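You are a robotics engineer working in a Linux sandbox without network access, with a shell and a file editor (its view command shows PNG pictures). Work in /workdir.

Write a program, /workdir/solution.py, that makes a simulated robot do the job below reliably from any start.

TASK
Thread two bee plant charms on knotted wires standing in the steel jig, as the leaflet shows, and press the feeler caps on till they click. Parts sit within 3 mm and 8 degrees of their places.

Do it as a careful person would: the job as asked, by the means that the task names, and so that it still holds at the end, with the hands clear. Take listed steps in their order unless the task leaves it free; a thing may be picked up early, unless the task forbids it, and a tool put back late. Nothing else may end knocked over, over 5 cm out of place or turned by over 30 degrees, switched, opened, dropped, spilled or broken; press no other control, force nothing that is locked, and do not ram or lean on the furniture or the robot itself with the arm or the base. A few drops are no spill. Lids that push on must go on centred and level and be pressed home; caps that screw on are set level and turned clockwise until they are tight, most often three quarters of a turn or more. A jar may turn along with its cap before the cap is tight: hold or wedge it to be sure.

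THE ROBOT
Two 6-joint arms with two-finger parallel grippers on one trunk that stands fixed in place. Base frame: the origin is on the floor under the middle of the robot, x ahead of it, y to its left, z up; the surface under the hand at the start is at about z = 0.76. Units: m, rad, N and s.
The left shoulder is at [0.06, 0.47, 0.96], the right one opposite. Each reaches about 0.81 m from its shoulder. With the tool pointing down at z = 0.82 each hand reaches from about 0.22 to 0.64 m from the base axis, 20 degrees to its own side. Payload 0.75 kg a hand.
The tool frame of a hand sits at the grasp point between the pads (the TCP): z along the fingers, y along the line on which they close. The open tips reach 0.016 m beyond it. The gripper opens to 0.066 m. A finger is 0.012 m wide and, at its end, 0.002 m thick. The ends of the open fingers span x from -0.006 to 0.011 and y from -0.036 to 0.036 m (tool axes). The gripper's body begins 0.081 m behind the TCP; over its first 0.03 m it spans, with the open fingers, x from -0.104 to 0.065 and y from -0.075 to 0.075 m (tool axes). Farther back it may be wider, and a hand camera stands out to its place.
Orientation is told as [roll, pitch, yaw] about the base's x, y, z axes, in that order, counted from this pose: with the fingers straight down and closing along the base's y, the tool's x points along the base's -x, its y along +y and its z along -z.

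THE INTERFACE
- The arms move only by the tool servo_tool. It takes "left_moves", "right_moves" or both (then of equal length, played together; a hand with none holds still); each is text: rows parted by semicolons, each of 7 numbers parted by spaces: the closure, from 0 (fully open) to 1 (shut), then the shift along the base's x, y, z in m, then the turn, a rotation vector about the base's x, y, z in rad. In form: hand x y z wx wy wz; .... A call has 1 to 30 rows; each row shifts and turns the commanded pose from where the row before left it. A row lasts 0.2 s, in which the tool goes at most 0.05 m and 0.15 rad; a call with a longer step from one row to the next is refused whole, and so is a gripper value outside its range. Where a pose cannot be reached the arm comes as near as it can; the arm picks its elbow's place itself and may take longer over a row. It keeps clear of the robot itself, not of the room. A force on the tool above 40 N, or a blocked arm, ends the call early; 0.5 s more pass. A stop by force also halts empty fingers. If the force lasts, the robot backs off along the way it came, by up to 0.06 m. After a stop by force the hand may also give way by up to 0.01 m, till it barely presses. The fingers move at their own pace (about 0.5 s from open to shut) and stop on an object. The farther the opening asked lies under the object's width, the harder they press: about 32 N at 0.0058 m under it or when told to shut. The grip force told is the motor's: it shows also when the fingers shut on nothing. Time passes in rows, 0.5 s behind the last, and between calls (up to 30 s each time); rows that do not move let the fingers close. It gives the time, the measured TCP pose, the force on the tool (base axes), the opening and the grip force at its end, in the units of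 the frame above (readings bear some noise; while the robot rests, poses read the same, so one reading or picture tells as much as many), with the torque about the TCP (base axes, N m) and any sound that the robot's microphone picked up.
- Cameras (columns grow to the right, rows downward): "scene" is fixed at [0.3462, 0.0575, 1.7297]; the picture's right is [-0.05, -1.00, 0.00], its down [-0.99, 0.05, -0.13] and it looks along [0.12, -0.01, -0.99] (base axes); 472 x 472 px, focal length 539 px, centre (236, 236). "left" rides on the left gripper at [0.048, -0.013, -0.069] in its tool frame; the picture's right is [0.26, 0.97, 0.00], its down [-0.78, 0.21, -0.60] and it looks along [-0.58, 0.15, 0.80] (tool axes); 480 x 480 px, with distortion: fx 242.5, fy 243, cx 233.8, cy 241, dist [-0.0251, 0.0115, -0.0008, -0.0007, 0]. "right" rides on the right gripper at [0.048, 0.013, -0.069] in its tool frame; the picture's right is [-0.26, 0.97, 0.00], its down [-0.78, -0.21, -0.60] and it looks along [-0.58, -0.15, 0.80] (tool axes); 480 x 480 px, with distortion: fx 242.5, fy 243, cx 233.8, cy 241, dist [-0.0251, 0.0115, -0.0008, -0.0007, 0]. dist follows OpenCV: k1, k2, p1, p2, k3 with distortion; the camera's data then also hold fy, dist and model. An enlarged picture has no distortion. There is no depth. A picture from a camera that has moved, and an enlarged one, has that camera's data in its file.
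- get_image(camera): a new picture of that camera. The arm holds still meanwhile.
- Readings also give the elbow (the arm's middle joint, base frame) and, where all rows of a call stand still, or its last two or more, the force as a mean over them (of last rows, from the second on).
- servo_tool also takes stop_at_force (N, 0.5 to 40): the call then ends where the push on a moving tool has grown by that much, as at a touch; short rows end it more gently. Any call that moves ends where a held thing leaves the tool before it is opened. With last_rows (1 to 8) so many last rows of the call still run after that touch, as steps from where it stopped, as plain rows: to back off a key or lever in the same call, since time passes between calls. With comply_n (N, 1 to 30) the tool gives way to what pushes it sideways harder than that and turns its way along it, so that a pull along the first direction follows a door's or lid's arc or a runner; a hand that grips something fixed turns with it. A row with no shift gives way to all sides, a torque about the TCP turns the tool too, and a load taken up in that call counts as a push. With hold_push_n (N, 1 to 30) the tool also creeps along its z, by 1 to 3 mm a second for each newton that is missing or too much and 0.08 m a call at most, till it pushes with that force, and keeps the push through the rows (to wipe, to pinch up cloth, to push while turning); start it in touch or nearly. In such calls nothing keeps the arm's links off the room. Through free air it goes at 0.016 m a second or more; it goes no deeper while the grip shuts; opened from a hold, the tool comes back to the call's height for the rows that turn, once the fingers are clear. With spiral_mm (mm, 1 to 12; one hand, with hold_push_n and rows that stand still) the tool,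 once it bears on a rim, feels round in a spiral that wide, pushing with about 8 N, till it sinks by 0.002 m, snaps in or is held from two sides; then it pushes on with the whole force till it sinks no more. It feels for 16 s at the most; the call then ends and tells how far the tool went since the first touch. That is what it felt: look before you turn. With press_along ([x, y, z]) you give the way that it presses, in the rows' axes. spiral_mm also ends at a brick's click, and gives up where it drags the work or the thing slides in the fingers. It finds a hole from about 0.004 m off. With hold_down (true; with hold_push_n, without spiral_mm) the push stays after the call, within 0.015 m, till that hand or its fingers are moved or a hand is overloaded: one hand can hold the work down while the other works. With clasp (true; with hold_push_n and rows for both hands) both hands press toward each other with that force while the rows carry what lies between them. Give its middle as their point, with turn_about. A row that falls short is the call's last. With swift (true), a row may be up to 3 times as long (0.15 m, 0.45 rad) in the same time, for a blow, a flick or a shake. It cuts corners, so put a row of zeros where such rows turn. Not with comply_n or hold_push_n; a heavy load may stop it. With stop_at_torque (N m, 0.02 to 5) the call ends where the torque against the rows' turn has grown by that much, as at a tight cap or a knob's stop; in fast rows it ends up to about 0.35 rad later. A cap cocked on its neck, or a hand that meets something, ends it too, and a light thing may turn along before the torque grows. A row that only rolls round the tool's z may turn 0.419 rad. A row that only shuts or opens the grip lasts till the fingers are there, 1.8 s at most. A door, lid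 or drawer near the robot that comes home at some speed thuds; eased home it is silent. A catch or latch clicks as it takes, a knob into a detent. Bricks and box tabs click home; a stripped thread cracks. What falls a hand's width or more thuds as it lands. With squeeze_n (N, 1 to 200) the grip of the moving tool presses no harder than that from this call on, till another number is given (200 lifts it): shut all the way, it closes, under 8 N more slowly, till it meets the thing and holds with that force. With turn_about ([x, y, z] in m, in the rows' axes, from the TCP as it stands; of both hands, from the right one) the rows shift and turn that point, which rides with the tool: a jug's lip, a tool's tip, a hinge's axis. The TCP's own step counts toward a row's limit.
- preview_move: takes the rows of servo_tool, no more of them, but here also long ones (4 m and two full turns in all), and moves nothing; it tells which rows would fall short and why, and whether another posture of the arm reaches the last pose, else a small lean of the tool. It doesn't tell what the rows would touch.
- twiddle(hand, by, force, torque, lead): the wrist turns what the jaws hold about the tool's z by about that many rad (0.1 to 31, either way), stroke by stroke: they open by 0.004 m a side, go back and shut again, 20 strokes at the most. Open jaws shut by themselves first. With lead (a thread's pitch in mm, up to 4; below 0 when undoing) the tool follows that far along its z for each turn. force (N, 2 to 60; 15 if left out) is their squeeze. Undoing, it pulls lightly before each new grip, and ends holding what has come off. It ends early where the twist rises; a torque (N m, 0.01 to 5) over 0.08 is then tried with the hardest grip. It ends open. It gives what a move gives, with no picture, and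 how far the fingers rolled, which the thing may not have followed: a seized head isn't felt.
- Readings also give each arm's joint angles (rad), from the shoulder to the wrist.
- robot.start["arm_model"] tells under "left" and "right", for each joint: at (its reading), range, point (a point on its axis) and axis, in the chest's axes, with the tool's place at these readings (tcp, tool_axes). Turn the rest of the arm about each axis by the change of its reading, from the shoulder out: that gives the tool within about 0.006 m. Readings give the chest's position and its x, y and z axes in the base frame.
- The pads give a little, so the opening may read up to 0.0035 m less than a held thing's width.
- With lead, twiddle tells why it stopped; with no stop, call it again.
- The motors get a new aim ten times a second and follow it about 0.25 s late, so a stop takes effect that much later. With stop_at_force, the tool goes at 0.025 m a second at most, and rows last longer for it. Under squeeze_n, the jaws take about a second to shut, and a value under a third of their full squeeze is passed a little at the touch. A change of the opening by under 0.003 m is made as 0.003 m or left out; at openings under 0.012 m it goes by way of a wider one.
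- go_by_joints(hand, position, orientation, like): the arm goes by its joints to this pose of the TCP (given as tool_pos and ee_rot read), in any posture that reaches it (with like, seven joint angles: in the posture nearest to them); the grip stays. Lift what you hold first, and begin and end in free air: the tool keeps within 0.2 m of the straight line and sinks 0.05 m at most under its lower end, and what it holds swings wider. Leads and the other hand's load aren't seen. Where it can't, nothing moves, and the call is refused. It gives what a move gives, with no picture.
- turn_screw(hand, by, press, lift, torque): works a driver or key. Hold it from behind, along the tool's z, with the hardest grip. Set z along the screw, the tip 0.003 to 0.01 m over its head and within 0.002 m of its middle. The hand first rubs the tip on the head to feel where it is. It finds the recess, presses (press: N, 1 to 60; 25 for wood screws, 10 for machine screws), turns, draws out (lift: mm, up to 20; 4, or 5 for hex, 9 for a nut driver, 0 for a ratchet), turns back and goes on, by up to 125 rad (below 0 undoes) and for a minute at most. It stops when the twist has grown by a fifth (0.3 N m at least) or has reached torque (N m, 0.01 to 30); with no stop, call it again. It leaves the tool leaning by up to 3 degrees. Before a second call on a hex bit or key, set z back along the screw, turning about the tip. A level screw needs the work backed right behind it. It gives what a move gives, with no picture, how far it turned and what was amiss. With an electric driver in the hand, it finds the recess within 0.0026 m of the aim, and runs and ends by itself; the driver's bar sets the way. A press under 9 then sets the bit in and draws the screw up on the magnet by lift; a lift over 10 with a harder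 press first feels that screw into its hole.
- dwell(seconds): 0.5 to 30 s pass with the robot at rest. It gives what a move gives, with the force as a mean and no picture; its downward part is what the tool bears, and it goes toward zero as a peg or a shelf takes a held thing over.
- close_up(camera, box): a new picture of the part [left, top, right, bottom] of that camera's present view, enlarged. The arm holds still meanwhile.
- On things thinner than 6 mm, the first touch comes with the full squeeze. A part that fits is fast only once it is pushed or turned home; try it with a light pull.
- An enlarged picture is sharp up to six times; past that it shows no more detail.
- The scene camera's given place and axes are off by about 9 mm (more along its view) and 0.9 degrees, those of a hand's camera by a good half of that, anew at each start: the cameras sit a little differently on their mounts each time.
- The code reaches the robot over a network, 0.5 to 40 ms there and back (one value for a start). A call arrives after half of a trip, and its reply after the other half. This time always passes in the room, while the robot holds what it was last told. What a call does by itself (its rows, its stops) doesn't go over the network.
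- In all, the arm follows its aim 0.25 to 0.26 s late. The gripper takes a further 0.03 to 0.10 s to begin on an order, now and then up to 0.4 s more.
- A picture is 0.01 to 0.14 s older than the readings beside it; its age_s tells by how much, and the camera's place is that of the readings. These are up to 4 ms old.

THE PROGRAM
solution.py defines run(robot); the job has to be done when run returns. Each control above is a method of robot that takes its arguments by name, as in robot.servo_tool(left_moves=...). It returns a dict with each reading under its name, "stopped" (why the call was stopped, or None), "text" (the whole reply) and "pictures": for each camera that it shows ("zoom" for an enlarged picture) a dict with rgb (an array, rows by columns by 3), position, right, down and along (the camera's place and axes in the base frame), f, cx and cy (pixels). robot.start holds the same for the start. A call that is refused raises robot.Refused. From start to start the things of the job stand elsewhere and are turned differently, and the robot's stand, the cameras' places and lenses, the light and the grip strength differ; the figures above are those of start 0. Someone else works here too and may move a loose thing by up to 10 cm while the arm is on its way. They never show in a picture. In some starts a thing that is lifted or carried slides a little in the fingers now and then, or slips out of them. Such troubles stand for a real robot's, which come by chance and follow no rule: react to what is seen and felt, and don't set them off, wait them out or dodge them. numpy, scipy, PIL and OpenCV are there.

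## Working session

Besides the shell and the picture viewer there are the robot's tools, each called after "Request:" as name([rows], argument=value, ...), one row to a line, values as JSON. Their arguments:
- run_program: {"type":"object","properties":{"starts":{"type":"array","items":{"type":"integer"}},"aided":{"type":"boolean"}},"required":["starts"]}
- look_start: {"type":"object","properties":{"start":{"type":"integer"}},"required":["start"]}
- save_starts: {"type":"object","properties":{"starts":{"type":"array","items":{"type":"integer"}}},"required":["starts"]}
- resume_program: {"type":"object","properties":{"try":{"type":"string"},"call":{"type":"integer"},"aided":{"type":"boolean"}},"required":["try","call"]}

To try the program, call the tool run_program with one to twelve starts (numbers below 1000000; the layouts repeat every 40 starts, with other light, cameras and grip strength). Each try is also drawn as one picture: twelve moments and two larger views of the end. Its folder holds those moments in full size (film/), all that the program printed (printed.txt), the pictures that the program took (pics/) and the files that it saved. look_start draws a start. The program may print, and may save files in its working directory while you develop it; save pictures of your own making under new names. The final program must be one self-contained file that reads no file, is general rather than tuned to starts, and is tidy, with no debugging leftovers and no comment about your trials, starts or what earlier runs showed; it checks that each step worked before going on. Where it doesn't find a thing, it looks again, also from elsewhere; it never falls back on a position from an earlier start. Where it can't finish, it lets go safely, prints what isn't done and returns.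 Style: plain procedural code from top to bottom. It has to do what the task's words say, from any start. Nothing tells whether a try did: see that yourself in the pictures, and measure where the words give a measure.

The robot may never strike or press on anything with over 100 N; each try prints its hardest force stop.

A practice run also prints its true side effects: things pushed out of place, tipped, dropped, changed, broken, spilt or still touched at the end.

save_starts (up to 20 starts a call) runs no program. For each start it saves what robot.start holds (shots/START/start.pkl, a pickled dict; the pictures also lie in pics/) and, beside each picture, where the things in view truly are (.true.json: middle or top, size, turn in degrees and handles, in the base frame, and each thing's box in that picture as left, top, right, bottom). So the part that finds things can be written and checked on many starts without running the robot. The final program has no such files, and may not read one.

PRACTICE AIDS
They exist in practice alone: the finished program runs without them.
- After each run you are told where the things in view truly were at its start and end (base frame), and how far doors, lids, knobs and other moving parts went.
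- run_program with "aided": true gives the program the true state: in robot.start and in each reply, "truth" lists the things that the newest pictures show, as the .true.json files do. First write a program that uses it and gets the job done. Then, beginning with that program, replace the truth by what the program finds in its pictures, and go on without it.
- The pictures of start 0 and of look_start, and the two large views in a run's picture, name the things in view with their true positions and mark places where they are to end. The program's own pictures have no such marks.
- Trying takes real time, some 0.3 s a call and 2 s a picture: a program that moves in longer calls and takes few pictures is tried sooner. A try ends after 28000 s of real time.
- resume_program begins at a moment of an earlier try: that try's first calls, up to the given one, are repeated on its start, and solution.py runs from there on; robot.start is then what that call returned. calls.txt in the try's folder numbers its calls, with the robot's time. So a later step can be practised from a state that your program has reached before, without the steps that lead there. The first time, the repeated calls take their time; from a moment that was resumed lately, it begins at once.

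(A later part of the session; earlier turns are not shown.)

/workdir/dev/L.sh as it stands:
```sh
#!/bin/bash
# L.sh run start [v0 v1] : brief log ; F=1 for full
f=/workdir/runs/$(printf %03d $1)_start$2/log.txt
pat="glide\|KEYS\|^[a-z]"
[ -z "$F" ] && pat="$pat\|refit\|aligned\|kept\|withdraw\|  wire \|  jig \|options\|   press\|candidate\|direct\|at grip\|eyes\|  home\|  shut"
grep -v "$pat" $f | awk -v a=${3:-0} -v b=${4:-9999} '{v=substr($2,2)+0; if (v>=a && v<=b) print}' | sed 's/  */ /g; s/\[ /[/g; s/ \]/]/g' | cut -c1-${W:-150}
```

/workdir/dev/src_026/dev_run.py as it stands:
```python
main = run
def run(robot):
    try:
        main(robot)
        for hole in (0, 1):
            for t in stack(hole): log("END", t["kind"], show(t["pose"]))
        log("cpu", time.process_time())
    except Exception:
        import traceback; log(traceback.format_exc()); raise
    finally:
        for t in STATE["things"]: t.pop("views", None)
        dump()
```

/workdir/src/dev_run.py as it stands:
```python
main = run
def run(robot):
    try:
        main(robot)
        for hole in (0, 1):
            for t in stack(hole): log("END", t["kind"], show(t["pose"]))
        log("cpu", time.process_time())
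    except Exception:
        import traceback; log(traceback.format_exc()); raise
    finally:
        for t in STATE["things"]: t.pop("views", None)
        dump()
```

```bash
cd /workdir; W=140 dev/L.sh 27 2 179 | grep -v "studied" | sed 's/ x \[.*//' | head -190
```

```text
1777.9 v179 inspect collar [11.7 32.61 103.58] yaw 0.3 tilt 5.9 0.76 [0.77 0.72] 52 [34. 0. 18.]
1777.9 v179 ===== collar 1 270
1777.9 v179 grasp collar right [-50.4 -154.97 19.72] yaw -166.1 tilt 2.6 width 13 open 22 cost 0.0 tool z [0.46 -0.51 -0.73]
1821.7 v184 thread collar right 1 -156 tool z [0.52 -0.38 -0.77]
1853.2 v190 in True [0.14 -0.31 -3.83] [0.2, -0.3, 1.4]
1881.1 v192 inspect collar [10.12 -36.42 104.09] yaw -2.1 tilt 2.4 0.67 [0.63 0.68] 43 [29. 0. 14.]
1881.1 v192 ===== wings 0 278
1881.1 v192 grasp wings left [-131.94 -20.52 6.41] yaw 154.9 tilt 0.3 width 55 open 64 cost 1.0 tool z [0.64 -0.3 -0.71]
1925.6 v194 LOST wings 28.8
1925.6 v194 STOPPED left stopped in row 11 (left hand): the held thing left the tool; the commanded pose is now the measured one
1925.6 v194 fell short left [1.04 0.71 1.36 -0.35 0.76 1.51] [0.7 0.64 1.32 0.83 1.03 1.39] clock: 1925.6
1946.6 v196 inspect wings [11.45 37.77 114.38] yaw 97.7 tilt 173.1 0.34 [0.47 0.23] 12 [5. -4. 0. -1. -0. 3. 2. 6. 0.]
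1963.5 v198 inspect wings [10.32 38.33 111.28] yaw -6.2 tilt 12.2 0.36 [0.2 0.55] 16 [10. 5. -4. 4. 0. -1. -3. 7. -1.]
1989.8 v200 inspect wings [7.77 -33.53 106.92] yaw 41.8 tilt 17.3 0.31 [0.24 0.4] 5 [8. 0. -1. 0. 4. -2. -5. 8. -7.]
2008.8 v202 inspect wings [10.69 -41.4 111.22] yaw 1.4 tilt 160.0 0.3 [0.44 0.17] 1 [12. 12. 0. 5. 2. -9. -13. -3. -5.]
2095.7 v212 inspect wings [-104.89 48.67 6.25] yaw 124.1 tilt 72.4 0.82 [0.79 0.83] 206 [30. 0. 10. 3. 6. 43. 41. 31. 42.]
2095.7 v212 grasp wings right [-96.44 -59.1 5.16] yaw -72.5 tilt 90.2 width 18 open 24 cost 1.1 tool z [0.04 -0.11 -0.99]
2157.2 v217 thread wings right 1 180 tool z [0.97 0.24 -0.01]
2182.3 v219 SLID
2195.0 v223 in True [0.43 -0.01 -4.36] [-2.5, -2.1, 1.6]
2227.8 v225 inspect wings [11.16 -36.27 112.16] yaw 180.0 tilt 1.2 0.86 [0.88 0.83] 223 [27. 0. 12. 2. 9. 41. 38. 49. 45.]
2227.8 v225 ===== wings 1 334
2227.8 v225 push wings right [-104.89 48.67 6.25] yaw 124.1 tilt 72.4 -> [-106.48 32.45 6.25] yaw 147.7 tilt 72.4 from [-117.55 48.37 7.94] 
2279.2 v227 pushed to [-115.69 42.35 6.98] [5.0, 7.6, -3.5]
2300.5 v229 inspect wings [-103.79 47.27 6.44] yaw 128.4 tilt 72.1 0.84 [0.86 0.8] 231 [35. 7. 8. 7. 7. 44. 46. 32. 46.]
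2300.5 v229 push wings right [-103.79 47.27 6.44] yaw 128.4 tilt 72.1 -> [-102.07 29.69 6.44] yaw 150.8 tilt 72.1 from [-115.73 49.83 6.67] 
2364.0 v232 pushed to [-109.02 25.75 3.76] [4.2, 6.6, -2.1]
2388.5 v234 inspect wings [-99.39 37.68 5.34] yaw -80.4 tilt 90.4 0.79 [0.86 0.71] 213 [31. 6. 5. 7. 5. 35. 44. 33. 47.]
2388.5 v234 grasp wings right [-99.39 37.68 5.34] yaw -80.4 tilt 90.4 width 18 open 27 cost 1.0 tool z [-0.02 0.14 -0.99]
2437.7 v239 thread wings right 0 180 tool z [1. -0.03 -0.]
2477.1 v245 in True [0.29 -0.25 -8.95] [-2.1, -4.0, 1.4]
2511.3 v247 inspect wings [10.08 33.25 111.86] yaw 1.1 tilt 1.8 0.82 [0.87 0.74] 204 [20. 0. 5. 4. 6. 42. 43. 43. 41.]
2511.3 v247 ===== head 0 408
2511.3 v247 grasp head right [-102.89 76.03 6.64] yaw -125.6 tilt 0.7 width 13 open 22 cost 0.7 tool z [0.6 -0.07 -0.8]
2612.8 v253 lay down [-122. 68. 10.03] yaw -100.7 tilt 167.9 26.0
2626.9 v253 laid [-120.21 68.94 7.98] yaw -101.0 tilt 167.6 [-1.1, -1.8, 1.8]
2656.4 v255 inspect head [-121.33 68.2 6.52] yaw -100.3 tilt 0.3 0.79 [0.78 0.78] 109 [50. 0. 20. 19. 20.]
2656.4 v255 grasp head right [-121.33 68.2 6.52] yaw -100.3 tilt 0.3 width 13 open 22 cost 0.6 tool z [0.6 -0.05 -0.8]
2715.6 v260 thread head right 0 0 tool z [-0.08 0.59 -0.8]
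2754.4 v266 in True [0.55 0.31 -4.14] [6.6, 4.4, 0.0]
2799.5 v268 inspect head [11.31 34.19 121.97] yaw 1.4 tilt 0.9 0.85 [0.88 0.8] 125 [48. 0. 15. 33. 29.]
2799.5 v268 ===== head 1 459
2799.5 v268 grasp head right [-144.19 29.53 6.43] yaw -143.7 tilt 1.0 width 13 open 22 cost 0.6 tool z [0.29 -0.23 -0.93]
2864.3 v273 lay down [-68. -256. 10.03] yaw 146.3 tilt 177.2 26.0
2875.8 v273 laid [-68.27 -256. 9.3] yaw 146.5 tilt 177.4 [-0.9, -0.1, 2.1]
2897.8 v275 inspect head [-67.68 -256.35 6.53] yaw -171.1 tilt 0.2 0.77 [0.84 0.68] 98 [53. 0. 22. 14. 9.]
2905.5 v276 grasp head right [-67.46 -256.34 6.45] yaw -171.1 tilt 0.4 width 13 open 22 cost 0.6 tool z [0.35 -0.71 -0.61]
2999.9 v284 lay down [-68. -256. 6.8] yaw 54.0 tilt 90.0 7.5
3016.9 v284 laid [-67.85 -256.38 8.95] yaw 54.5 tilt 89.7 [-4.1, -1.1, 8.1]
3045.4 v286 inspect head [-69.51 -255.93 6.78] yaw 58.7 tilt 99.8 0.81 [0.86 0.74] 102 [55. 11. 10. 21. 5.]
3067.4 v287 grasp head right [-69.45 -255.81 6.71] yaw 58.9 tilt 100.0 width 13 open 22 cost 0.7 tool z [0.55 -0.33 -0.77]
3142.7 v292 lay down [-68. -256. 6.8] yaw 54.0 tilt 90.0 6.9
3160.6 v292 laid [-67.96 -257.7 9.63] yaw 53.9 tilt 89.9 [-3.6, -0.8, 6.7]
3189.1 v294 inspect head [-69.31 -257.97 7.15] yaw 55.3 tilt 99.0 0.81 [0.85 0.77] 94 [56. 7. 11. 20. 0.]
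3208.5 v295 grasp head right [-69.22 -257.91 6.99] yaw 56.1 tilt 98.9 width 13 open 22 cost 0.6 tool z [0.52 -0.35 -0.78]
3280.6 v300 lay down [-68. -256. 6.8] yaw -126.0 tilt 90.0 6.4
3293.4 v300 laid [-66.68 -255.58 7.89] yaw -126.3 tilt 90.3 [-7.5, -3.6, 8.5]
3315.3 v302 inspect head [-65.69 -256.49 7.03] yaw -105.2 tilt 98.0 0.77 [0.8 0.73] 97 [50. 11. 10. 18. 8.]
3321.5 v303 grasp head right [-65.39 -256.61 7.03] yaw -104.3 tilt 98.1 width 13 open 22 cost 0.7 tool z [-0.61 0.13 -0.78]
3365.9 v308 thread head right 1 0 tool z [-0.42 0.75 -0.51]
3397.8 v312 SLID
3407.5 v314 in True [0.26 0.04 -4.53] [0.4, -0.6, 2.1]
3440.1 v316 inspect head [9.71 -37.15 122.51] yaw 1.6 tilt 1.0 0.83 [0.89 0.76] 121 [50. 0. 15. 30. 26.]
3440.1 v316 ===== cap 0 572
3440.1 v316 grasp cap right [-110.92 -115.97 6.12] yaw -157.0 tilt 104.9 width 11 open 20 cost 0.9 tool z [0.24 0.1 -0.97]
3506.9 v321 thread cap right 0 -180 tool z [0.99 0.17 -0.01]
3563.8 v327 SLID
3563.8 v327 in True [0.98 0.25 -5.] [-2.7, -3.5, 2.6]
3572.8 v327 TEXT ['heard: snap']
3602.7 v329 inspect cap [12.92 32.79 134.19] yaw -0.7 tilt 1.8 0.88 [0.87 0.87] 133 [44. 0. 3. 10. 13. 9. 28. 26.]
3602.7 v329 reseat cap is 3.5 mm from its place 2.0210993377437478e-13
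3602.7 v329 grasp cap left [12.92 32.79 134.19] yaw -0.7 tilt 1.8 width 11 open 20 cost 0.0 tool z [-0.11 -0.85 -0.52]
3664.2 v334 inspect cap [13.39 32.62 133.89] yaw 179.5 tilt 1.5 0.86 [0.85 0.87] 123 [41. 0. 5. 9. 8. 8. 25. 26.]
3664.2 v334 reseat cap is 4.0 mm from its place 2.0210993377437478e-13
3664.2 v334 grasp cap left [13.39 32.62 133.89] yaw 179.5 tilt 1.5 width 11 open 20 cost 0.0 tool z [-0.1 -0.78 -0.62]
3729.3 v339 inspect cap [13.4 33.44 134.06] yaw -179.9 tilt 1.7 0.88 [0.86 0.89] 131 [44. 0. 6. 10. 10. 9. 26. 27.]
3729.3 v339 reseat cap is 3.6 mm from its place 2.0210993377437478e-13
3729.3 v339 grasp cap left [13.4 33.44 134.06] yaw -179.9 tilt 1.7 width 11 open 20 cost 0.0 tool z [-0.1 -0.78 -0.62]
3785.8 v344 inspect cap [14.04 35.03 134.09] yaw 0.7 tilt 1.5 0.87 [0.87 0.86] 126 [42. 0. 5. 9. 8. 9. 26. 26.]
3785.8 v344 ===== cap 1 631
3785.8 v344 grasp cap right [-127.95 129.66 6.56] yaw 140.7 tilt 105.1 width 11 open 20 cost 2.6 tool z [-0.25 0.47 -0.85]
3877.8 v350 lay down [-122. -76. 6.3] yaw 120.0 tilt 105.0 4.3
3888.9 v350 laid [-122.22 -75.67 6.19] yaw 122.1 tilt 105.0 [-3.4, -2.8, 4.0]
3913.9 v352 inspect cap [-121.96 -75.7 6.43] yaw 122.0 tilt 105.2 0.86 [0.85 0.85] 148 [49. 10. 10. 17. 9. 4. 22. 27.]
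3913.9 v352 grasp cap right [-121.96 -75.7 6.43] yaw 122.0 tilt 105.2 width 11 open 20 cost 0.6 tool z [-0.32 0.52 -0.79]
3969.4 v357 lay down [-50. 56. 16.4] yaw 12.0 tilt 105.0 3.8
3990.4 v357 laid [-50.74 56.61 15.87] yaw 13.7 tilt 105.5 [-0.8, -2.0, 3.5]
4020.3 v359 inspect cap [-52.09 54.57 16.43] yaw 12.3 tilt 105.0 0.85 [0.83 0.86] 139 [46. 11. 10. 8. 8. 6. 23. 28.]
4020.3 v359 grasp cap right [-52.09 54.57 16.43] yaw 12.3 tilt 105.0 width 11 open 20 cost 0.6 tool z [0.59 0.13 -0.79]
4095.4 v364 lay down [-50. 56. 16.4] yaw 12.0 tilt 105.0 3.8
4114.6 v364 laid [-49.43 56.86 16.92] yaw 12.5 tilt 105.7 [2.2, 3.0, 4.9]
4145.3 v366 inspect cap [-50.63 55.83 16.6] yaw 12.2 tilt 105.2 0.85 [0.84 0.84] 140 [47. 10. 10. 10. 8. 6. 22. 27.]
4145.3 v366 grasp cap right [-50.63 55.83 16.6] yaw 12.2 tilt 105.2 width 11 open 20 cost 0.6 tool z [0.6 0.13 -0.79]
4214.1 v371 lay down [-50. 56. 16.4] yaw -0.0 tilt 105.0 3.8
4230.7 v371 laid [-48.85 56.34 17.33] yaw 1.0 tilt 105.4 [-3.2, -2.6, 6.9]
4264.2 v373 inspect cap [-50.65 54.53 17.] yaw 176.8 tilt 105.2 0.84 [0.82 0.84] 138 [47. 11. 10. 8. 7. 6. 26. 23.]
4264.2 v373 grasp cap right [-50.65 54.53 17.] yaw 176.8 tilt 105.2 width 11 open 20 cost 0.6 tool z [0.61 -0.04 -0.79]
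4336.6 v378 lay down [-122. -76. 6.3] yaw 120.0 tilt 105.0 5.1
4352.9 v378 laid [-121.76 -76.72 7.75] yaw 119.6 tilt 105.3 [-1.7, -1.6, 7.0]
4382.0 v380 inspect cap [-122.53 -76.36 6.51] yaw 119.7 tilt 105.0 0.86 [0.87 0.84] 150 [49. 10. 9. 12. 13. 7. 26. 25.]
4382.0 v380 grasp cap right [-122.53 -76.36 6.51] yaw 119.7 tilt 105.0 width 11 open 20 cost 0.6 tool z [0.3 -0.53 -0.79]
4440.6 v385 lay down [-50. 56. 16.4] yaw -168.0 tilt 105.0 3.9
4461.9 v385 laid [-49.31 57.27 17.38] yaw -168.1 tilt 105.3 [-3.8, -4.7, 4.9]
4494.2 v387 inspect cap [-50.6 57.85 16.9] yaw 12.8 tilt 105.2 0.85 [0.84 0.84] 144 [48. 10. 10. 10. 8. 6. 23. 28.]
4494.2 v387 grasp cap right [-50.6 57.85 16.9] yaw 12.8 tilt 105.2 width 11 open 20 cost 0.5 tool z [0.6 0.13 -0.79]
4585.1 v393 lay down [-50. 56. 16.4] yaw 12.0 tilt 105.0 3.8
4600.5 v393 laid [-49.64 56.8 17.24] yaw 14.2 tilt 105.4 [-1.4, -1.3, 6.0]
4629.1 v395 inspect cap [-50.28 55.27 16.57] yaw 12.4 tilt 105.0 0.85 [0.83 0.85] 137 [46. 10. 10. 7. 7. 6. 23. 28.]
4629.1 v395 grasp cap right [-50.28 55.27 16.57] yaw 12.4 tilt 105.0 width 11 open 20 cost 0.6 tool z [0.59 0.14 -0.79]
4706.1 v400 lay down [-50. 56. 16.4] yaw 12.0 tilt 105.0 4.0
4723.1 v400 laid [-49.76 57.55 17.05] yaw 14.9 tilt 106.0 [-1.3, 2.0, 10.2]
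4755.7 v402 inspect cap [-50.6 55.46 16.96] yaw -167.6 tilt 105.4 0.83 [0.83 0.82] 137 [47. 10. 9. 10. 9. 5. 26. 21.]
4755.7 v402 grasp cap right [-50.6 55.46 16.96] yaw -167.6 tilt 105.4 width 11 open 20 cost 0.5 tool z [0.6 0.13 -0.79]
4825.2 v407 lay down [-50. 56. 16.4] yaw 180.0 tilt 105.0 4.1
4840.0 v407 laid [-47.67 57.55 17.21] yaw -178.9 tilt 105.2 [-1.4, -4.2, 6.2]
4869.5 v409 inspect cap [-49.22 58.2 16.91] yaw 2.8 tilt 105.0 0.86 [0.87 0.83] 139 [48. 0. 3. 9. 12. 11. 28. 29.]
4869.5 v409 grasp cap right [-49.22 58.2 16.91] yaw 2.8 tilt 105.0 width 11 open 20 cost 0.5 tool z [0.61 0.02 -0.79]
4939.9 v414 lay down [-50. 56. 16.4] yaw 12.0 tilt 105.0 3.8
4956.3 v414 laid [-49.06 56.18 16.52] yaw 14.1 tilt 105.6 [-2.1, -2.3, 6.5]
4986.8 v416 inspect cap [-49.43 55.45 16.95] yaw -167.2 tilt 105.3 0.86 [0.86 0.85] 144 [49. 10. 10. 9. 8. 7. 27. 24.]
4986.8 v416 grasp cap right [-49.43 55.45 16.95] yaw -167.2 tilt 105.3 width 11 open 20 cost 0.5 tool z [0.6 0.13 -0.79]
5078.4 v421 lay down [-50. 56. 16.4] yaw -168.0 tilt 105.0 3.9
5097.0 v421 laid [-48.92 58.4 16.65] yaw -169.6 tilt 105.2 [1.4, 2.5, 6.2]
5130.8 v423 inspect cap [-49.73 57.85 16.47] yaw -168.3 tilt 105.4 0.84 [0.84 0.83] 136 [47. 11. 10. 13. 8. 5. 22. 21.]
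5130.8 v423 grasp cap right [-49.73 57.85 16.47] yaw -168.3 tilt 105.4 width 11 open 20 cost 0.6 tool z [0.6 0.13 -0.79]
5205.6 v428 lay down [-68. -256. 9.25] yaw 110.1 tilt 44.0 25.0
5229.9 v428 laid [-67.91 -255.9 8.19] yaw 110.3 tilt 44.3 [-1.2, 0.3, 2.0]
5242.8 v428 END wire [11.11 33.49 135.29] yaw 0.1 tilt 0.9
5242.8 v428 END tail [10.59 34.32 73.39] yaw 0.7 tilt 0.9
5242.8 v428 END body [10.73 34.11 89.39] yaw 0.6 tilt 0.9
5242.8 v428 END collar [10.85 33.91 104.29] yaw 0.4 tilt 0.9
5242.8 v428 END wings [10.92 33.8 112.29] yaw 1.2 tilt 0.9
5242.8 v428 END head [11. 33.67 122.29] yaw 1.5 tilt 0.9
5242.8 v428 END cap [14.04 35.03 134.09] yaw 0.7 tilt 1.5
5242.8 v428 END wire [10.02 -34.48 135.3] yaw 0.0 tilt 0.3
5242.8 v428 END tail [10.18 -34.8 73.4] yaw -3.9 tilt 0.3
5242.8 v428 END body [10.14 -34.72 89.4] yaw -0.6 tilt 0.3
5242.8 v428 END collar [10.1 -34.64 104.3] yaw -2.1 tilt 0.3
5242.8 v428 END wings [10.08 -34.6 112.3] yaw 180.0 tilt 0.3
5242.8 v428 END head [9.71 -37.15 122.51] yaw 1.6 tilt 1.0
5242.8 v428 cpu 839.347625226
```

```bash
cd /workdir; ls; ls runs | tail -20; wc -l src/*; cat build.sh; cat dev/L.sh
```

```text
__pycache__
build.sh
dev
pics
runs
shots
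solution.py
src
start0
025_start1
025_start10
025_start11
025_start12
025_start14
025_start15
025_start18
025_start19
025_start2
025_start5
025_start6
025_start9
026_start10
026_start3
027_start10
027_start11
027_start2
027_start3
027_start4
027_start5
   324 src/10_base.py
   164 src/15_room.py
   286 src/20_camera.py
   139 src/25_shapes.py
   263 src/30_fit.py
   242 src/35_survey.py
   178 src/40_grips.py
   253 src/50_handle.py
   183 src/55_thread.py
   170 src/60_run.py
    31 src/dev_hooks.py
    12 src/dev_run.py
  2245 total
#!/bin/bash
# build.sh exp.py : dev build with hooks ; build.sh : dev build of whole ; build.sh final : stripped
cd /workdir
if [ "$1" = final ]; then cat src/[0-9]*.py | grep -v '#DEV$' > solution.py
elif [ -n "$1" ]; then cat src/[0-9]*.py src/dev_hooks.py "$@" > solution.py
else cat src/[0-9]*.py src/dev_hooks.py src/dev_run.py > solution.py; fi
cat src/[0-9]*.py src/dev_hooks.py > dev/lib.py
python -m py_compile solution.py
#!/bin/bash
# L.sh run start [v0 v1] : brief log ; F=1 for full
f=/workdir/runs/$(printf %03d $1)_start$2/log.txt
pat="glide\|KEYS\|^[a-z]"
[ -z "$F" ] && pat="$pat\|refit\|aligned\|kept\|withdraw\|  wire \|  jig \|options\|   press\|candidate\|direct\|at grip\|eyes\|  home\|  shut"
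grep -v "$pat" $f | awk -v a=${3:-0} -v b=${4:-9999} '{v=substr($2,2)+0; if (v>=a && v<=b) print}' | sed 's/  */ /g; s/\[ /[/g; s/ \]/]/g' | cut -c1-${W:-150}
```

```bash
cd /workdir; cat src/10_base* src/15_room*
```

```text
"""Threads two bee charms on the wires of the jig and presses their caps on.

Lengths are in mm, angles in rad unless a name or comment says degrees. The world frame
lies on the table under the middle of the pin board: x away from the robot, y along the
board, z up. Poses are 4 x 4 matrices.
"""
import cv2
import numpy as np
from scipy.spatial import ConvexHull
from scipy.spatial.transform import Rotation

HANDS = ("left", "right")
SIDE = {"left": 1, "right": -1}
OTHER = {"left": "right", "right": "left"}
UP = np.array([0.0, 0.0, 1.0])
RNG = np.random.default_rng(0)

# What is known of the robot and the bench; run() fills it.
STATE = {}
ARM = {}


# ---------------------------------------------------------------- geometry

def unit(v):
    v = np.asarray(v, float)
    return v / (np.linalg.norm(v, axis=-1, keepdims=True) + 1e-12)


def length(v):
    return np.linalg.norm(v, axis=-1)


def frame(rotation=np.eye(3), place=(0, 0, 0)):
    rotation, place = np.asarray(rotation, float), np.asarray(place, float)
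    pose = np.zeros(np.broadcast_shapes(rotation.shape[:-2], place.shape[:-1]) + (4, 4))
    pose[..., :3, :3], pose[..., :3, 3], pose[..., 3, 3] = rotation, place, 1
    return pose


def shift(place):
    return frame(np.eye(3), place)


def spin(axis, angle):
    """Turn about the x, y or z axis (0, 1, 2)."""
    angle = np.asarray(angle, float)
    pose = np.tile(np.eye(4), angle.shape + (1, 1))
    a, b = (axis + 1) % 3, (axis + 2) % 3
    pose[..., a, a] = pose[..., b, b] = np.cos(angle)
    pose[..., b, a], pose[..., a, b] = np.sin(angle), -np.sin(angle)
    return pose


def inverse(pose):
    back = np.swapaxes(pose[..., :3, :3], -1, -2)
    return frame(back, -(back @ pose[..., :3, 3:])[..., 0])


def carry(pose, points):
    """Points given in a pose's frame, in the frame around it."""
    points = np.asarray(points, float)
    if points.ndim == 1:
        return pose[..., :3, :3] @ points + pose[..., :3, 3]
    return points @ np.swapaxes(pose[..., :3, :3], -1, -2) + pose[..., None, :3, 3]


def nudged(pose, twist):
    """The pose turned about its own origin by twist[:3] and shifted by twist[3:]."""
    return frame(Rotation.from_rotvec(twist[:3]).as_matrix() @ pose[:3, :3], pose[:3, 3] + twist[3:])


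def twist_between(start, end):
    turn = Rotation.from_matrix(end[:3, :3] @ start[:3, :3].T).as_rotvec()
    return np.r_[turn, end[:3, 3] - start[:3, 3]]


def yaw_of(pose):
    return np.arctan2(pose[..., 1, 0], pose[..., 0, 0])


def pointing(place, heading, lean, roll=0):
    """Tool pose with the fingers leaning from straight down toward a heading (degrees)."""
    heading, lean, roll = np.radians(heading), np.radians(lean), np.radians(roll)
    return shift(place) @ spin(2, heading) @ spin(1, np.pi - lean) @ spin(2, roll)


# ---------------------------------------------------------------- kinematics

SHOULDER = np.array([60.0, 470.0, 960.0])
UPPER_ARM = np.array([59.55, 0.0, 300.0])
FOREARM, WRIST = 300.0, 199.8
# The elbow stays bent and the wrist keeps to one side of its straight position.
JOINT_LOW = np.array([-3.0, -1.7, 0.45, -2.95, 0.3, -2.95])
JOINT_HIGH = np.array([3.0, 1.17, 2.9, 2.95, 2.1, 2.95])
# Half the play of each joint: how far its aim can run ahead before friction lets it follow.
PLAY = np.array([2.4, 14.5, 7.5, 2.8, 3.6, 3.0]) * 1e-3
TREMOR = np.array([0.9, 1.3, 2.2, 1.6, 1.3, 2.0]) * 1e-3  # the scatter of the motors' aims
STIFFNESS = np.array([200.0, 260.0, 280.0, 70.0, 125.0, 70.0]) * 1e3  # N mm for each rad


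def links(hand, joints):
    """Poses of the elbow, the wrist and the tool in the robot's base frame, by the drawing."""
    q, side = np.moveaxis(np.asarray(joints, float), -1, 0), SIDE[hand]
    elbow = shift(SHOULDER * [1, side, 1]) @ spin(2, -side * q[0]) @ spin(1, q[1]) @ shift(UPPER_ARM) @ spin(1, q[2])
    wrist = elbow @ shift(FOREARM * UP) @ spin(2, -side * q[3]) @ spin(1, q[4])
    return elbow, wrist, wrist @ spin(2, -side * q[5]) @ shift(WRIST * UP)


def solve_joints(hand, tool):
    """The inverse of links(); NaN where the wrist is out of reach."""
    side, upper = SIDE[hand], length(UPPER_ARM)
    wrist = carry(tool, -WRIST * UP) - SHOULDER * [1, side, 1]
    heading = np.arctan2(wrist[..., 1], wrist[..., 0])
    cosine = (length(wrist) ** 2 - upper ** 2 - FOREARM ** 2) / (2 * upper * FOREARM)
    bend = np.arccos(np.where(np.abs(cosine) < 1, cosine, np.nan))
    crank = np.arctan2(UPPER_ARM[0], UPPER_ARM[2])
    lift = (np.arctan2(length(wrist[..., :2]), wrist[..., 2]) - crank
            - np.arctan2(FOREARM * np.sin(bend), upper + FOREARM * cosine))
    m = spin(1, -lift - bend - crank) @ spin(2, -heading) @ tool
    return np.stack([-side * heading, lift, bend + crank, -side * np.arctan2(m[..., 1, 2], m[..., 0, 2]),
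                     np.arccos(np.clip(m[..., 2, 2], -1, 1)), -side * np.arctan2(m[..., 2, 1], -m[..., 2, 0])], -1)


def jacobian(hand, joints):
    """Turn and shift of the tool (rows) for each joint (columns), in the base frame."""
    tools = links(hand, joints + np.vstack([np.zeros(6), np.eye(6) * 1e-6]))[2]
    return np.array([twist_between(tools[0], moved) for moved in tools[1:]]).T / 1e-6


def tool_pose(hand, joints=None):
    """Where the tool truly is in the world at these joint readings (default: now)."""
    arm = ARM[hand]
    return arm["base"] @ links(hand, (arm["joints"] if joints is None else joints) + arm["offsets"])[2]


def joints_for(hand, tool):
    """Joint readings that put the tool at a world pose; NaN where there are none in range."""
    joints = solve_joints(hand, inverse(ARM[hand]["base"]) @ tool) - ARM[hand]["offsets"]
    return np.where(((joints > JOINT_LOW) & (joints < JOINT_HIGH)).all(-1, keepdims=True), joints, np.nan)


def sag(hand, joints):
    """How far each joint hangs beyond its aim under the arm's weight, and its play there."""
    wrist = links(hand, joints)[1][..., :2, 3] - SHOULDER[:2] * [1, SIDE[hand]]
    load = length(wrist)[..., None] / 510 * np.eye(6)[1] + (1 - np.eye(6)[1])
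    return np.array([0, 19.0, 9.0, 0, 0, 0]) * 1e-3 * load, ARM[hand]["play"] * load


# ---------------------------------------------------------------- moving the arms

def take_readings(reply):
    """Merges the joint and tool readings of a reply, and notes sounds and whether a held part is gone."""
    STATE["reply"] = reply
    STATE["heard"] += str(reply.get("heard", ""))
    for hand in HANDS:
        arm = ARM[hand]
        joints = np.delete(np.array(reply[hand + "_joint angles"], float), 2)
        read = frame(Rotation.from_euler("xyz", reply[hand + "_ee_rot"]).as_matrix(),
                     np.array(reply[hand + "_tool_pos"]) * 1e3) @ spin(1, np.pi)
        weight = np.repeat([0.53 / 0.8, 0.53e-3 / 0.12], 3)
        rows = np.vstack([jacobian(hand, joints) * weight[:, None], np.eye(6)])
        gap = twist_between(links(hand, joints)[2], read) * weight
        arm["joints"] = joints + np.linalg.lstsq(rows, np.r_[gap, np.zeros(6)], rcond=None)[0]
        arm["opening"] = reply[hand + "_opening"] * 1e3
        if arm["held"] and arm["opening"] < arm["held"]["width"] - 2.5:
            log("LOST", arm["held"]["kind"], arm["opening"])  #DEV
            forget(arm["held"])
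            arm["held"] = None
        if arm["held"]:
            arm["held"]["pose"] = tool_pose(hand) @ arm["held"]["grip"]


def all_but(thing):
    return [other for other in STATE["things"] if other is not thing]


def forget(thing):
    STATE["things"] = all_but(thing)


def settle_aim(hand):
    """After a long move the motors' aims are known only to lie within the joints' play."""
    arm = ARM[hand]
    hang, play = sag(hand, arm["joints"])
    rest = arm["joints"] - hang
    arm["aim"] = rest + np.clip(arm.get("aim", rest) - rest, -play, play)
    arm["unsure"][:, 0, 0], arm["unsure"][:, 0, 1], arm["unsure"][:, 1, 0] = (0.5 * play + 1e-3) ** 2, 0, 0


def learn_play(hand, moved):
    """A joint that has just moved trails its aim by its play: a Kalman step for the aim and the play."""
    arm = ARM[hand]
    hang, play = sag(hand, arm["joints"])
    slack = arm["aim"] + hang - arm["joints"]
    way = np.where(np.abs(moved) > 1.3e-3, np.sign(moved), np.sign(slack) * (np.abs(slack) > play))
    arm["unsure"][:, 0, 0] += 0.7e-3 ** 2
    for joint in np.flatnonzero(way):
        row = np.array([1, -way[joint] * play[joint] / arm["play"][joint]])
        spread, surprise = arm["unsure"][joint] @ row, way[joint] * play[joint] - slack[joint]
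        variance = row @ spread + TREMOR[joint] ** 2
        gain = spread / variance / (1 + (surprise ** 2 / variance / 7) ** 2)
        arm["aim"][joint] += gain[0] * surprise
        arm["play"][joint] = np.clip(arm["play"][joint] + gain[1] * surprise, 0.6 * PLAY[joint], 1.7 * PLAY[joint])
        arm["unsure"][joint] -= np.outer(gain, spread)


def send_rows(hand, twists, **options):
    """Plays up to 30 rows of turns and shifts (base frame). False if the robot stopped them."""
    text = ";".join("%.4f %.6f %.6f %.6f %.6f %.6f %.6f" % (ARM[hand]["closure"], *row[3:] / 1e3, *row[:3]) for row in twists)
    reply = STATE["robot"].servo_tool(**{hand + "_moves": text}, **options)
    take_readings(reply)
    if reply["stopped"]:
        ARM[hand]["aim"] = ARM[hand]["joints"].copy()
        settle_aim(hand)
    TRACE.append((hand, np.array(twists).sum(0), ARM[hand]["aim"].copy(), ARM[hand]["joints"], reply["clock"], reply["stopped"], np.r_[reply[hand + "_force"], reply[hand + "_torque"]], ARM[hand]["opening"], reply[hand + "_finger_force"]))  #DEV
    note(hand, reply)  #DEV
    return not reply["stopped"]


def send_aims(hand, aims):
    """Takes the motors' aims through these joint angles, one row for each."""
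    tools = links(hand, np.vstack([ARM[hand]["aim"], aims]))[2]
    rows = [twist_between(a, b) for a, b in zip(tools, tools[1:])]
    parts = [int(max(length(row[3:]) / 48, length(row[:3]) / 0.145)) + 1 for row in rows]
    ARM[hand]["aim"] = np.array(aims[-1])
    return send_rows(hand, ([row / n for row, n in zip(rows, parts) for _ in range(n)] + [np.zeros(6)])[:30])


def relax(hand):
    """Takes the aims back to where the arm is, so that it no longer presses on anything."""
    rest = ARM[hand]["joints"] - sag(hand, ARM[hand]["joints"])[0]
    send_aims(hand, np.linspace(ARM[hand]["aim"], rest, int(np.abs(rest - ARM[hand]["aim"]).max() / 0.02) + 2)[1:])
    settle_aim(hand)


def follow(hand, corners, pace=30.0):
    """Runs along straight lines in joint space, aiming past sag and play. Pace is in mm a row."""
    arm, path = ARM[hand], [ARM[hand]["joints"]]
    for corner in corners:
        tools = links(hand, np.linspace(path[-1], corner, 9))[2]
        steps = np.array([twist_between(a, b) for a, b in zip(tools, tools[1:])])
        count = 8 * max(length(steps[:, :3]).max() / 0.1, length(steps[:, 3:]).max() / pace,
                        np.abs(corner - path[-1]).max() / 8 / 0.15)
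        path += list(np.linspace(path[-1], corner, int(count) + 2)[1:])
    path = np.array(path)
    hang, play = sag(hand, path[1:])
    aims = path[1:] - hang + play * np.tanh(np.diff(path, axis=0) / 5e-4)
    for first in range(0, len(aims), 24):
        wanted = path[:first + 25][-1]
        done = send_aims(hand, aims[first:first + 24]) and np.abs(arm["joints"] - wanted).max() < 0.06
        if not done and pushed(hand, 7):
            relax(hand)
        settle_aim(hand)
        if not done:
            log("fell short", hand, arm["joints"], wanted, STATE["reply"]["text"][:300])  #DEV
            return False
    return True


def pushed(hand, by=5.0):
    """Whether the force on the tool is more than the joints' friction explains, which is mostly level."""
    return length(np.multiply(STATE["reply"][hand + "_force"], [0.4, 0.4, 1])) > by


def tip_slopes(hand, tip):
    """Where a tool point is in the world, and how far it goes for each joint's turn."""
    places = carry(tool_pose(hand, ARM[hand]["joints"] + np.vstack([np.zeros(6), np.eye(6) * 1e-6])), tip)
    return places[0], (places[1:] - places[0]) / 1e-6


def step_to(hand, tip, goal, heading):
    """One pure shift of the aim that brings a tool point on along a heading, toward a world goal.

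    Turns are taken in coarse jumps, so fine moves only shift. The shift is chosen by trying many
    against the joints' play and the scatter of the motors' aims.
    """
    arm, before = ARM[hand], ARM[hand]["joints"]
    hang, play = sag(hand, before)
    per_shift = arm["base"][:3, :3] @ np.linalg.inv(jacobian(hand, arm["aim"]))[:, 3:].T
    place, per_joint = tip_slopes(hand, tip)
    scatter = RNG.normal(0, 0.5, (12, 1, 3)) @ per_shift + RNG.normal(0, 1, (12, 1, 6)) * np.sqrt(arm["unsure"][:, 0, 0])
    slacks = arm["aim"] + hang - before + np.vstack([scatter, -scatter])
    best, least = goal - place, 0.8 * (goal - place) @ heading
    for spread, count in ((4.0, 500), (1.5, 200), (0.6, 150), (0.25, 80)):
        shifts = best + np.vstack([np.zeros(3), RNG.normal(0, spread, (count, 3))])
        shifts += np.outer(np.maximum(least - shifts @ heading, 0), heading)
        ahead = slacks + shifts @ per_shift
        miss = (ahead - np.clip(ahead, -play, play)) @ per_joint + place - goal
        cost = (miss ** 2).sum(-1) - 0.5 * miss[..., 2] ** 2 - 0.4 * (miss @ heading) ** 2
        best = shifts[(cost.mean(0) + 0.002 * length(shifts) ** 2).argmin()]
    best = best @ arm["base"][:3, :3]
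    aim = solve_joints(hand, shift(best) @ links(hand, arm["aim"])[2])
    if np.isnan(aim).any():
        return False
    arm["aim"], count = aim, int(length(best) / 5) + 1
    done = send_rows(hand, [np.r_[0, 0, 0, best / count]] * count + [np.zeros(6)])
    if not pushed(hand, 4):
        learn_play(hand, arm["joints"] - before)
    return done


def glide(hand, tip, goal, stride=4.0, within=1.0, heading=None):
    """Brings a tool point to a world goal in small steps that never turn back. False if it is held up.

    It comes along the given heading, or else straight from where it is.
    """
    heading = unit(goal - carry(tool_pose(hand), tip) if heading is None else heading)
    for _ in range(int(length(goal - carry(tool_pose(hand), tip)) / stride) + 14):
        left = (goal - carry(tool_pose(hand), tip)) @ heading
        log("    glide", carry(tool_pose(hand), tip) - goal + left * heading, round(left, 1), STATE["reply"][hand + "_force"])  #DEV
        if left < within:
            return True
        ahead = goal - heading * (left - left / np.ceil(left / stride))
        if not step_to(hand, tip, ahead, heading) or pushed(hand):
            break
    return (goal - carry(tool_pose(hand), tip)) @ heading < within


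def set_fingers(hand, opening, squeeze=200):
    ARM[hand]["closure"] = float(np.clip(1 - opening / 66, 0, 1))
    send_rows(hand, [np.zeros(6)] * 2, squeeze_n=squeeze)


# ---------------------------------------------------------------- the hand's shape, obstacles and paths

TIP = 16.3  # the fingers end this far beyond the tool's origin
PAD = np.array([4.0, 0.0, 13.0])  # where they hold small things
BOARD, MAT, MAT_TOP = np.array([85.0, 200.0]), np.array([79.0, 194.0]), 10.1
JIG_MIDDLE, JIG, JIG_TOP = np.array([10.0, 0.0]), np.array([24.0, 55.0]), 38.0
BLOCKS, BLOCK_TOP, DISH = np.array([[54.0, 95.0], [54.0, -95.0]]), 34.0, (160.0, 275.0)
PEGS = [(x, y * side) for x, y in ((2, 90), (2, 130), (2, 172), (54, 158), (-50, 105), (-50, 155)) for side in (1, -1)]
PARK = (-190, 330, 270)


def finger_section(depth, opening):
    """Limits in x and the inner and outer y of a finger at a depth behind its end."""
    inner, root = opening / 2 + 0.108 * min(depth, 34), max(depth - 34, 0)
    return (max(-0.9 - 0.364 * depth - 0.1 * root, -32), 8.8 + 0.2 * depth + 0.25 * root,
            inner, inner + min(1.45 + 0.34 * depth + 0.45 * root, 28))


def finger_balls(opening):
    """The fingers as balls (x, y, z, radius) in the tool frame, with more margin farther from the tips."""
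    balls = []
    for depth in (0.7, 3.5, 7, 11.5, 17, 25, 35, 47, 60, 74):
        low, high, inner, outer = finger_section(depth, opening)
        radius = (outer - inner) / 2
        for x in np.linspace(low + radius, high - radius, 4 if depth < 10 else 3):
            balls += [(x, side * (inner + radius), TIP - depth, radius + 0.06 * depth) for side in (1, -1)]
    return balls


def hand_balls(hand, opening):
    balls = finger_balls(opening) + [(x, y, -88, 27) for x in (-12, 12) for y in (-58, -29, 0, 29, 58)]
    balls += [(*(ARM[hand]["mount"][:3, 3] + [3, 0, -11]), 18), (32, -13 * SIDE[hand], -84, 12)]
    balls += [(-10, 0, -125, 40), (-10, 0, -160, 40), (0, 0, -200, 42), (-55, 0, -120, 22), (-95, 10, -116, 36), (-95, -10, -116, 36)]
    return np.array(balls, float)


def arm_balls(hand, joints, opening, load=None):
    """Centres in the world and radii of the balls of a hand, its forearm and what it holds."""
    balls = hand_balls(hand, opening)
    balls = balls if load is None else np.vstack([load, balls])
    elbow, wrist, tool = (ARM[hand]["base"] @ link for link in links(hand, joints + ARM[hand]["offsets"]))
    forearm = carry(elbow, np.outer([0, 60, 120, 180, 235], UP))
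    return np.concatenate([carry(tool, balls[:, :3]), forearm], -2), np.r_[balls[:, 3], [36.0] * 5]


def boxes(centres, halves=0.0, radii=0.0):
    """Obstacles are rounded boxes: centre, half sizes, radius."""
    centres = np.reshape(centres, (-1, 3))
    return np.hstack([centres, np.broadcast_to(halves, centres.shape), np.broadcast_to(radii, len(centres))[:, None]])


def bench():
    """Table, board, jig, blocks, dish, pegs, the clutter behind and beside them, and the robot's trunk."""
    return np.vstack([
        boxes([0, 0, -50], [1000, 1000, 50]), boxes([0, 0, 0], [*BOARD, MAT_TOP]),
        boxes(STATE["jig"][:3, 3], np.abs(STATE["jig"][:3, :3]) @ [*JIG, JIG_TOP]),
        boxes([[*block, 0] for block in BLOCKS], [11, 11, BLOCK_TOP]), boxes([*DISH, 0], [36, 36, 5], 22),
        boxes([[*peg, 11] for peg in PEGS], 0, 5), boxes([[*peg, 15] for peg in PEGS], [0, 0, 5], 1),
        boxes([400, 0, 0], [195, 1000, 270]), boxes([[0, 700, 0], [0, -700, 0]], [1000, 310, 110]),
        boxes(carry(ARM["left"]["base"], [0, 0, 700]), [165, 560, 230])])


def obstacles(hand, without=(), anywhere=20):
    """Everything that a hand keeps clear of, but for the named things. An unseen part of some height may lie anywhere."""
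    other = OTHER[hand]
    centres, radii = arm_balls(other, np.array([ARM[other]["joints"], *ARM[other]["sweep"]]), ARM[other]["opening"])
    stout = (radii > 6) | (np.arange(len(radii)) % 4 == 0)
    found = [bench(), boxes([0, 0, 0], [1000, 1000, anywhere]), boxes([0, 0, 0], [*BOARD, MAT_TOP + anywhere])]
    found += [boxes(balls[stout], 0, radii[stout] + 8) for balls in centres]
    found += [thing_boxes(thing) for thing in STATE["things"] if all(thing is not skip for skip in without)]
    return np.vstack(found)


def gaps(centres, radii, things, far=30.0):
    """Free distance from each ball to the nearest obstacle, up to a distance that counts as far."""
    flat, sizes = np.float32(centres).reshape(-1, 3), np.broadcast_to(radii, centres.shape[:-1]).ravel()
    order = np.argsort(flat[:, 2] - sizes)
    flat, sizes = flat[order].T.copy(), np.float32(sizes[order])
    low, high = np.minimum.accumulate(flat - sizes, 1) - far, np.maximum.accumulate(flat + sizes, 1) + far
    reach = things[:, 3:6] + things[:, 6:]
    counts = np.searchsorted(flat[2] - sizes, things[:, 2] + reach[:, 2] + far)
    near = (counts > 0) & ((things[:, :3] + reach > low[:, counts - 1].T) & (things[:, :3] - reach < high[:, counts - 1].T)).all(1)
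    nearest = far + sizes
    for thing, count in zip(np.float32(things[near]), counts[near]):
        outside = np.abs(flat[:, :count] - thing[:3, None]) - thing[3:6, None]
        distance = np.sqrt((np.maximum(outside, 0) ** 2).sum(0)) + np.minimum(outside.max(0), 0)
        np.minimum(nearest[:count], distance - thing[6], out=nearest[:count])
    found = np.empty_like(nearest)
    found[order] = nearest - sizes
    return found.reshape(centres.shape[:-1])


def clearance(hand, joints, opening, things, load=None, far=15.0):
    """Least free distance of the arm in each posture, also between its wrist box and its own forearm."""
    centres, radii = arm_balls(hand, joints, opening, load)
    own = length(centres[..., -7:-5, None, :] - centres[..., None, -5:, :]).min((-1, -2)) - 62
    return np.minimum(gaps(centres, radii, things, far).min(-1), np.where(own < 0, own, far))


def free_way(hand, goal, margin, wander):
    """Postures that lead to a goal posture clear of everything, lifting over things if need be; None if none do."""
    arm, held = ARM[hand], ARM[hand]["held"]
    start, things = arm["joints"], obstacles(hand, [held])
    load = None if held is None else load_balls(held["kind"], held["grip"])
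    ends = clearance(hand, np.array([start, goal]), arm["opening"], things, load) - 1.5
    if ends[1] < -2:
        log("goal blocked", hand, ends)  #DEV
        return None
    raised = [lift * np.eye(6)[1] for lift in (0, 0.05, 0.12, 0.22, 0.35)]
    ways = [[start - a, goal - b] for a in raised for b in raised if not wander]
    ways.sort(key=lambda way: -way[0][1] - way[1][1])
    for _ in range(600):
        middle = start + RNG.uniform() * (goal - start) + RNG.normal(0, [0.25, 0.25, 0.3, 0.4, 0.3, 0.4]) - raised[4]
        ways.append([start - raised[RNG.integers(5)], np.clip(middle, JOINT_LOW, JOINT_HIGH), goal - raised[RNG.integers(5)]])
    for way in ways:
        corners = [start] + way + [goal]
        path = np.vstack([np.linspace(a, b, int(np.abs(b - a) @ [70, 70, 50, 20, 25, 12]) + 2)
                          for a, b in zip(corners, corners[1:])])
        tips = tool_pose(hand, path)[:, :3, 3]
        needed = np.minimum(ends[0] + 0.15 * length(tips - tips[0]), ends[1] + 0.15 * length(tips - tips[-1]))
        needed = np.minimum(needed, margin)
        if all((clearance(hand, path[first::5], arm["opening"], things, load) >= needed[first::5]).all()
               for first in (0, 2, 4, 1, 3)):
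            return [b for a, b in zip(corners, corners[1:]) if np.abs(b - a).max() > 1e-6] or [goal]
    log("no way for", hand, ends)  #DEV
    return None


def travel(hand, goal, margin=12.0):
    """Goes to a posture, by another way if the arm falls short. False if it doesn't get there."""
    for attempt in range(0 if np.isnan(goal).any() else 3):
        corners = free_way(hand, goal, margin, attempt > 0)
        if corners is None or follow(hand, corners):
            return corners is not None
    return False


def park(hand):
    goal = joints_for(hand, pointing(np.multiply(PARK, [1, SIDE[hand], 1]), 0, 0))
    return np.abs(goal - ARM[hand]["joints"]).max() < 0.05 or travel(hand, goal)


def shape_fingers(hand, opening, squeeze=200):
    """Opens or shuts the empty fingers, at the parking place if something is in their way where they are."""
    arm, things = ARM[hand], obstacles(hand, anywhere=0)
    if abs(opening - arm["opening"]) > 1:
        if min(clearance(hand, arm["joints"], between, things) for between in np.linspace(arm["opening"], opening, 9)) < 5:
            park(hand)
        set_fingers(hand, opening, squeeze)


def straight(hand, goal, pace=10.0):
    """Takes the tool along a straight line to a pose, or as far along it as the arm reaches."""
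    start = tool_pose(hand)
    twist = twist_between(start, goal)
    count = int(length(twist[3:]) / 15 + length(twist[:3]) / 0.1) + 1
    poses = np.array([nudged(start, twist * share) for share in np.linspace(0, 1, count + 1)[1:]])
    corners = solve_joints(hand, inverse(ARM[hand]["base"]) @ poses) - ARM[hand]["offsets"]
    jumps = np.abs(np.diff(np.vstack([ARM[hand]["joints"], corners]), axis=0)).max(1)
    usable = (jumps < 0.5) & ((corners > JOINT_LOW - 0.08) & (corners < JOINT_HIGH + 0.08)).all(1)
    corners = corners[np.cumsum(~usable) == 0]
    return len(corners) > 0 and follow(hand, corners, pace) and len(corners) == count
```

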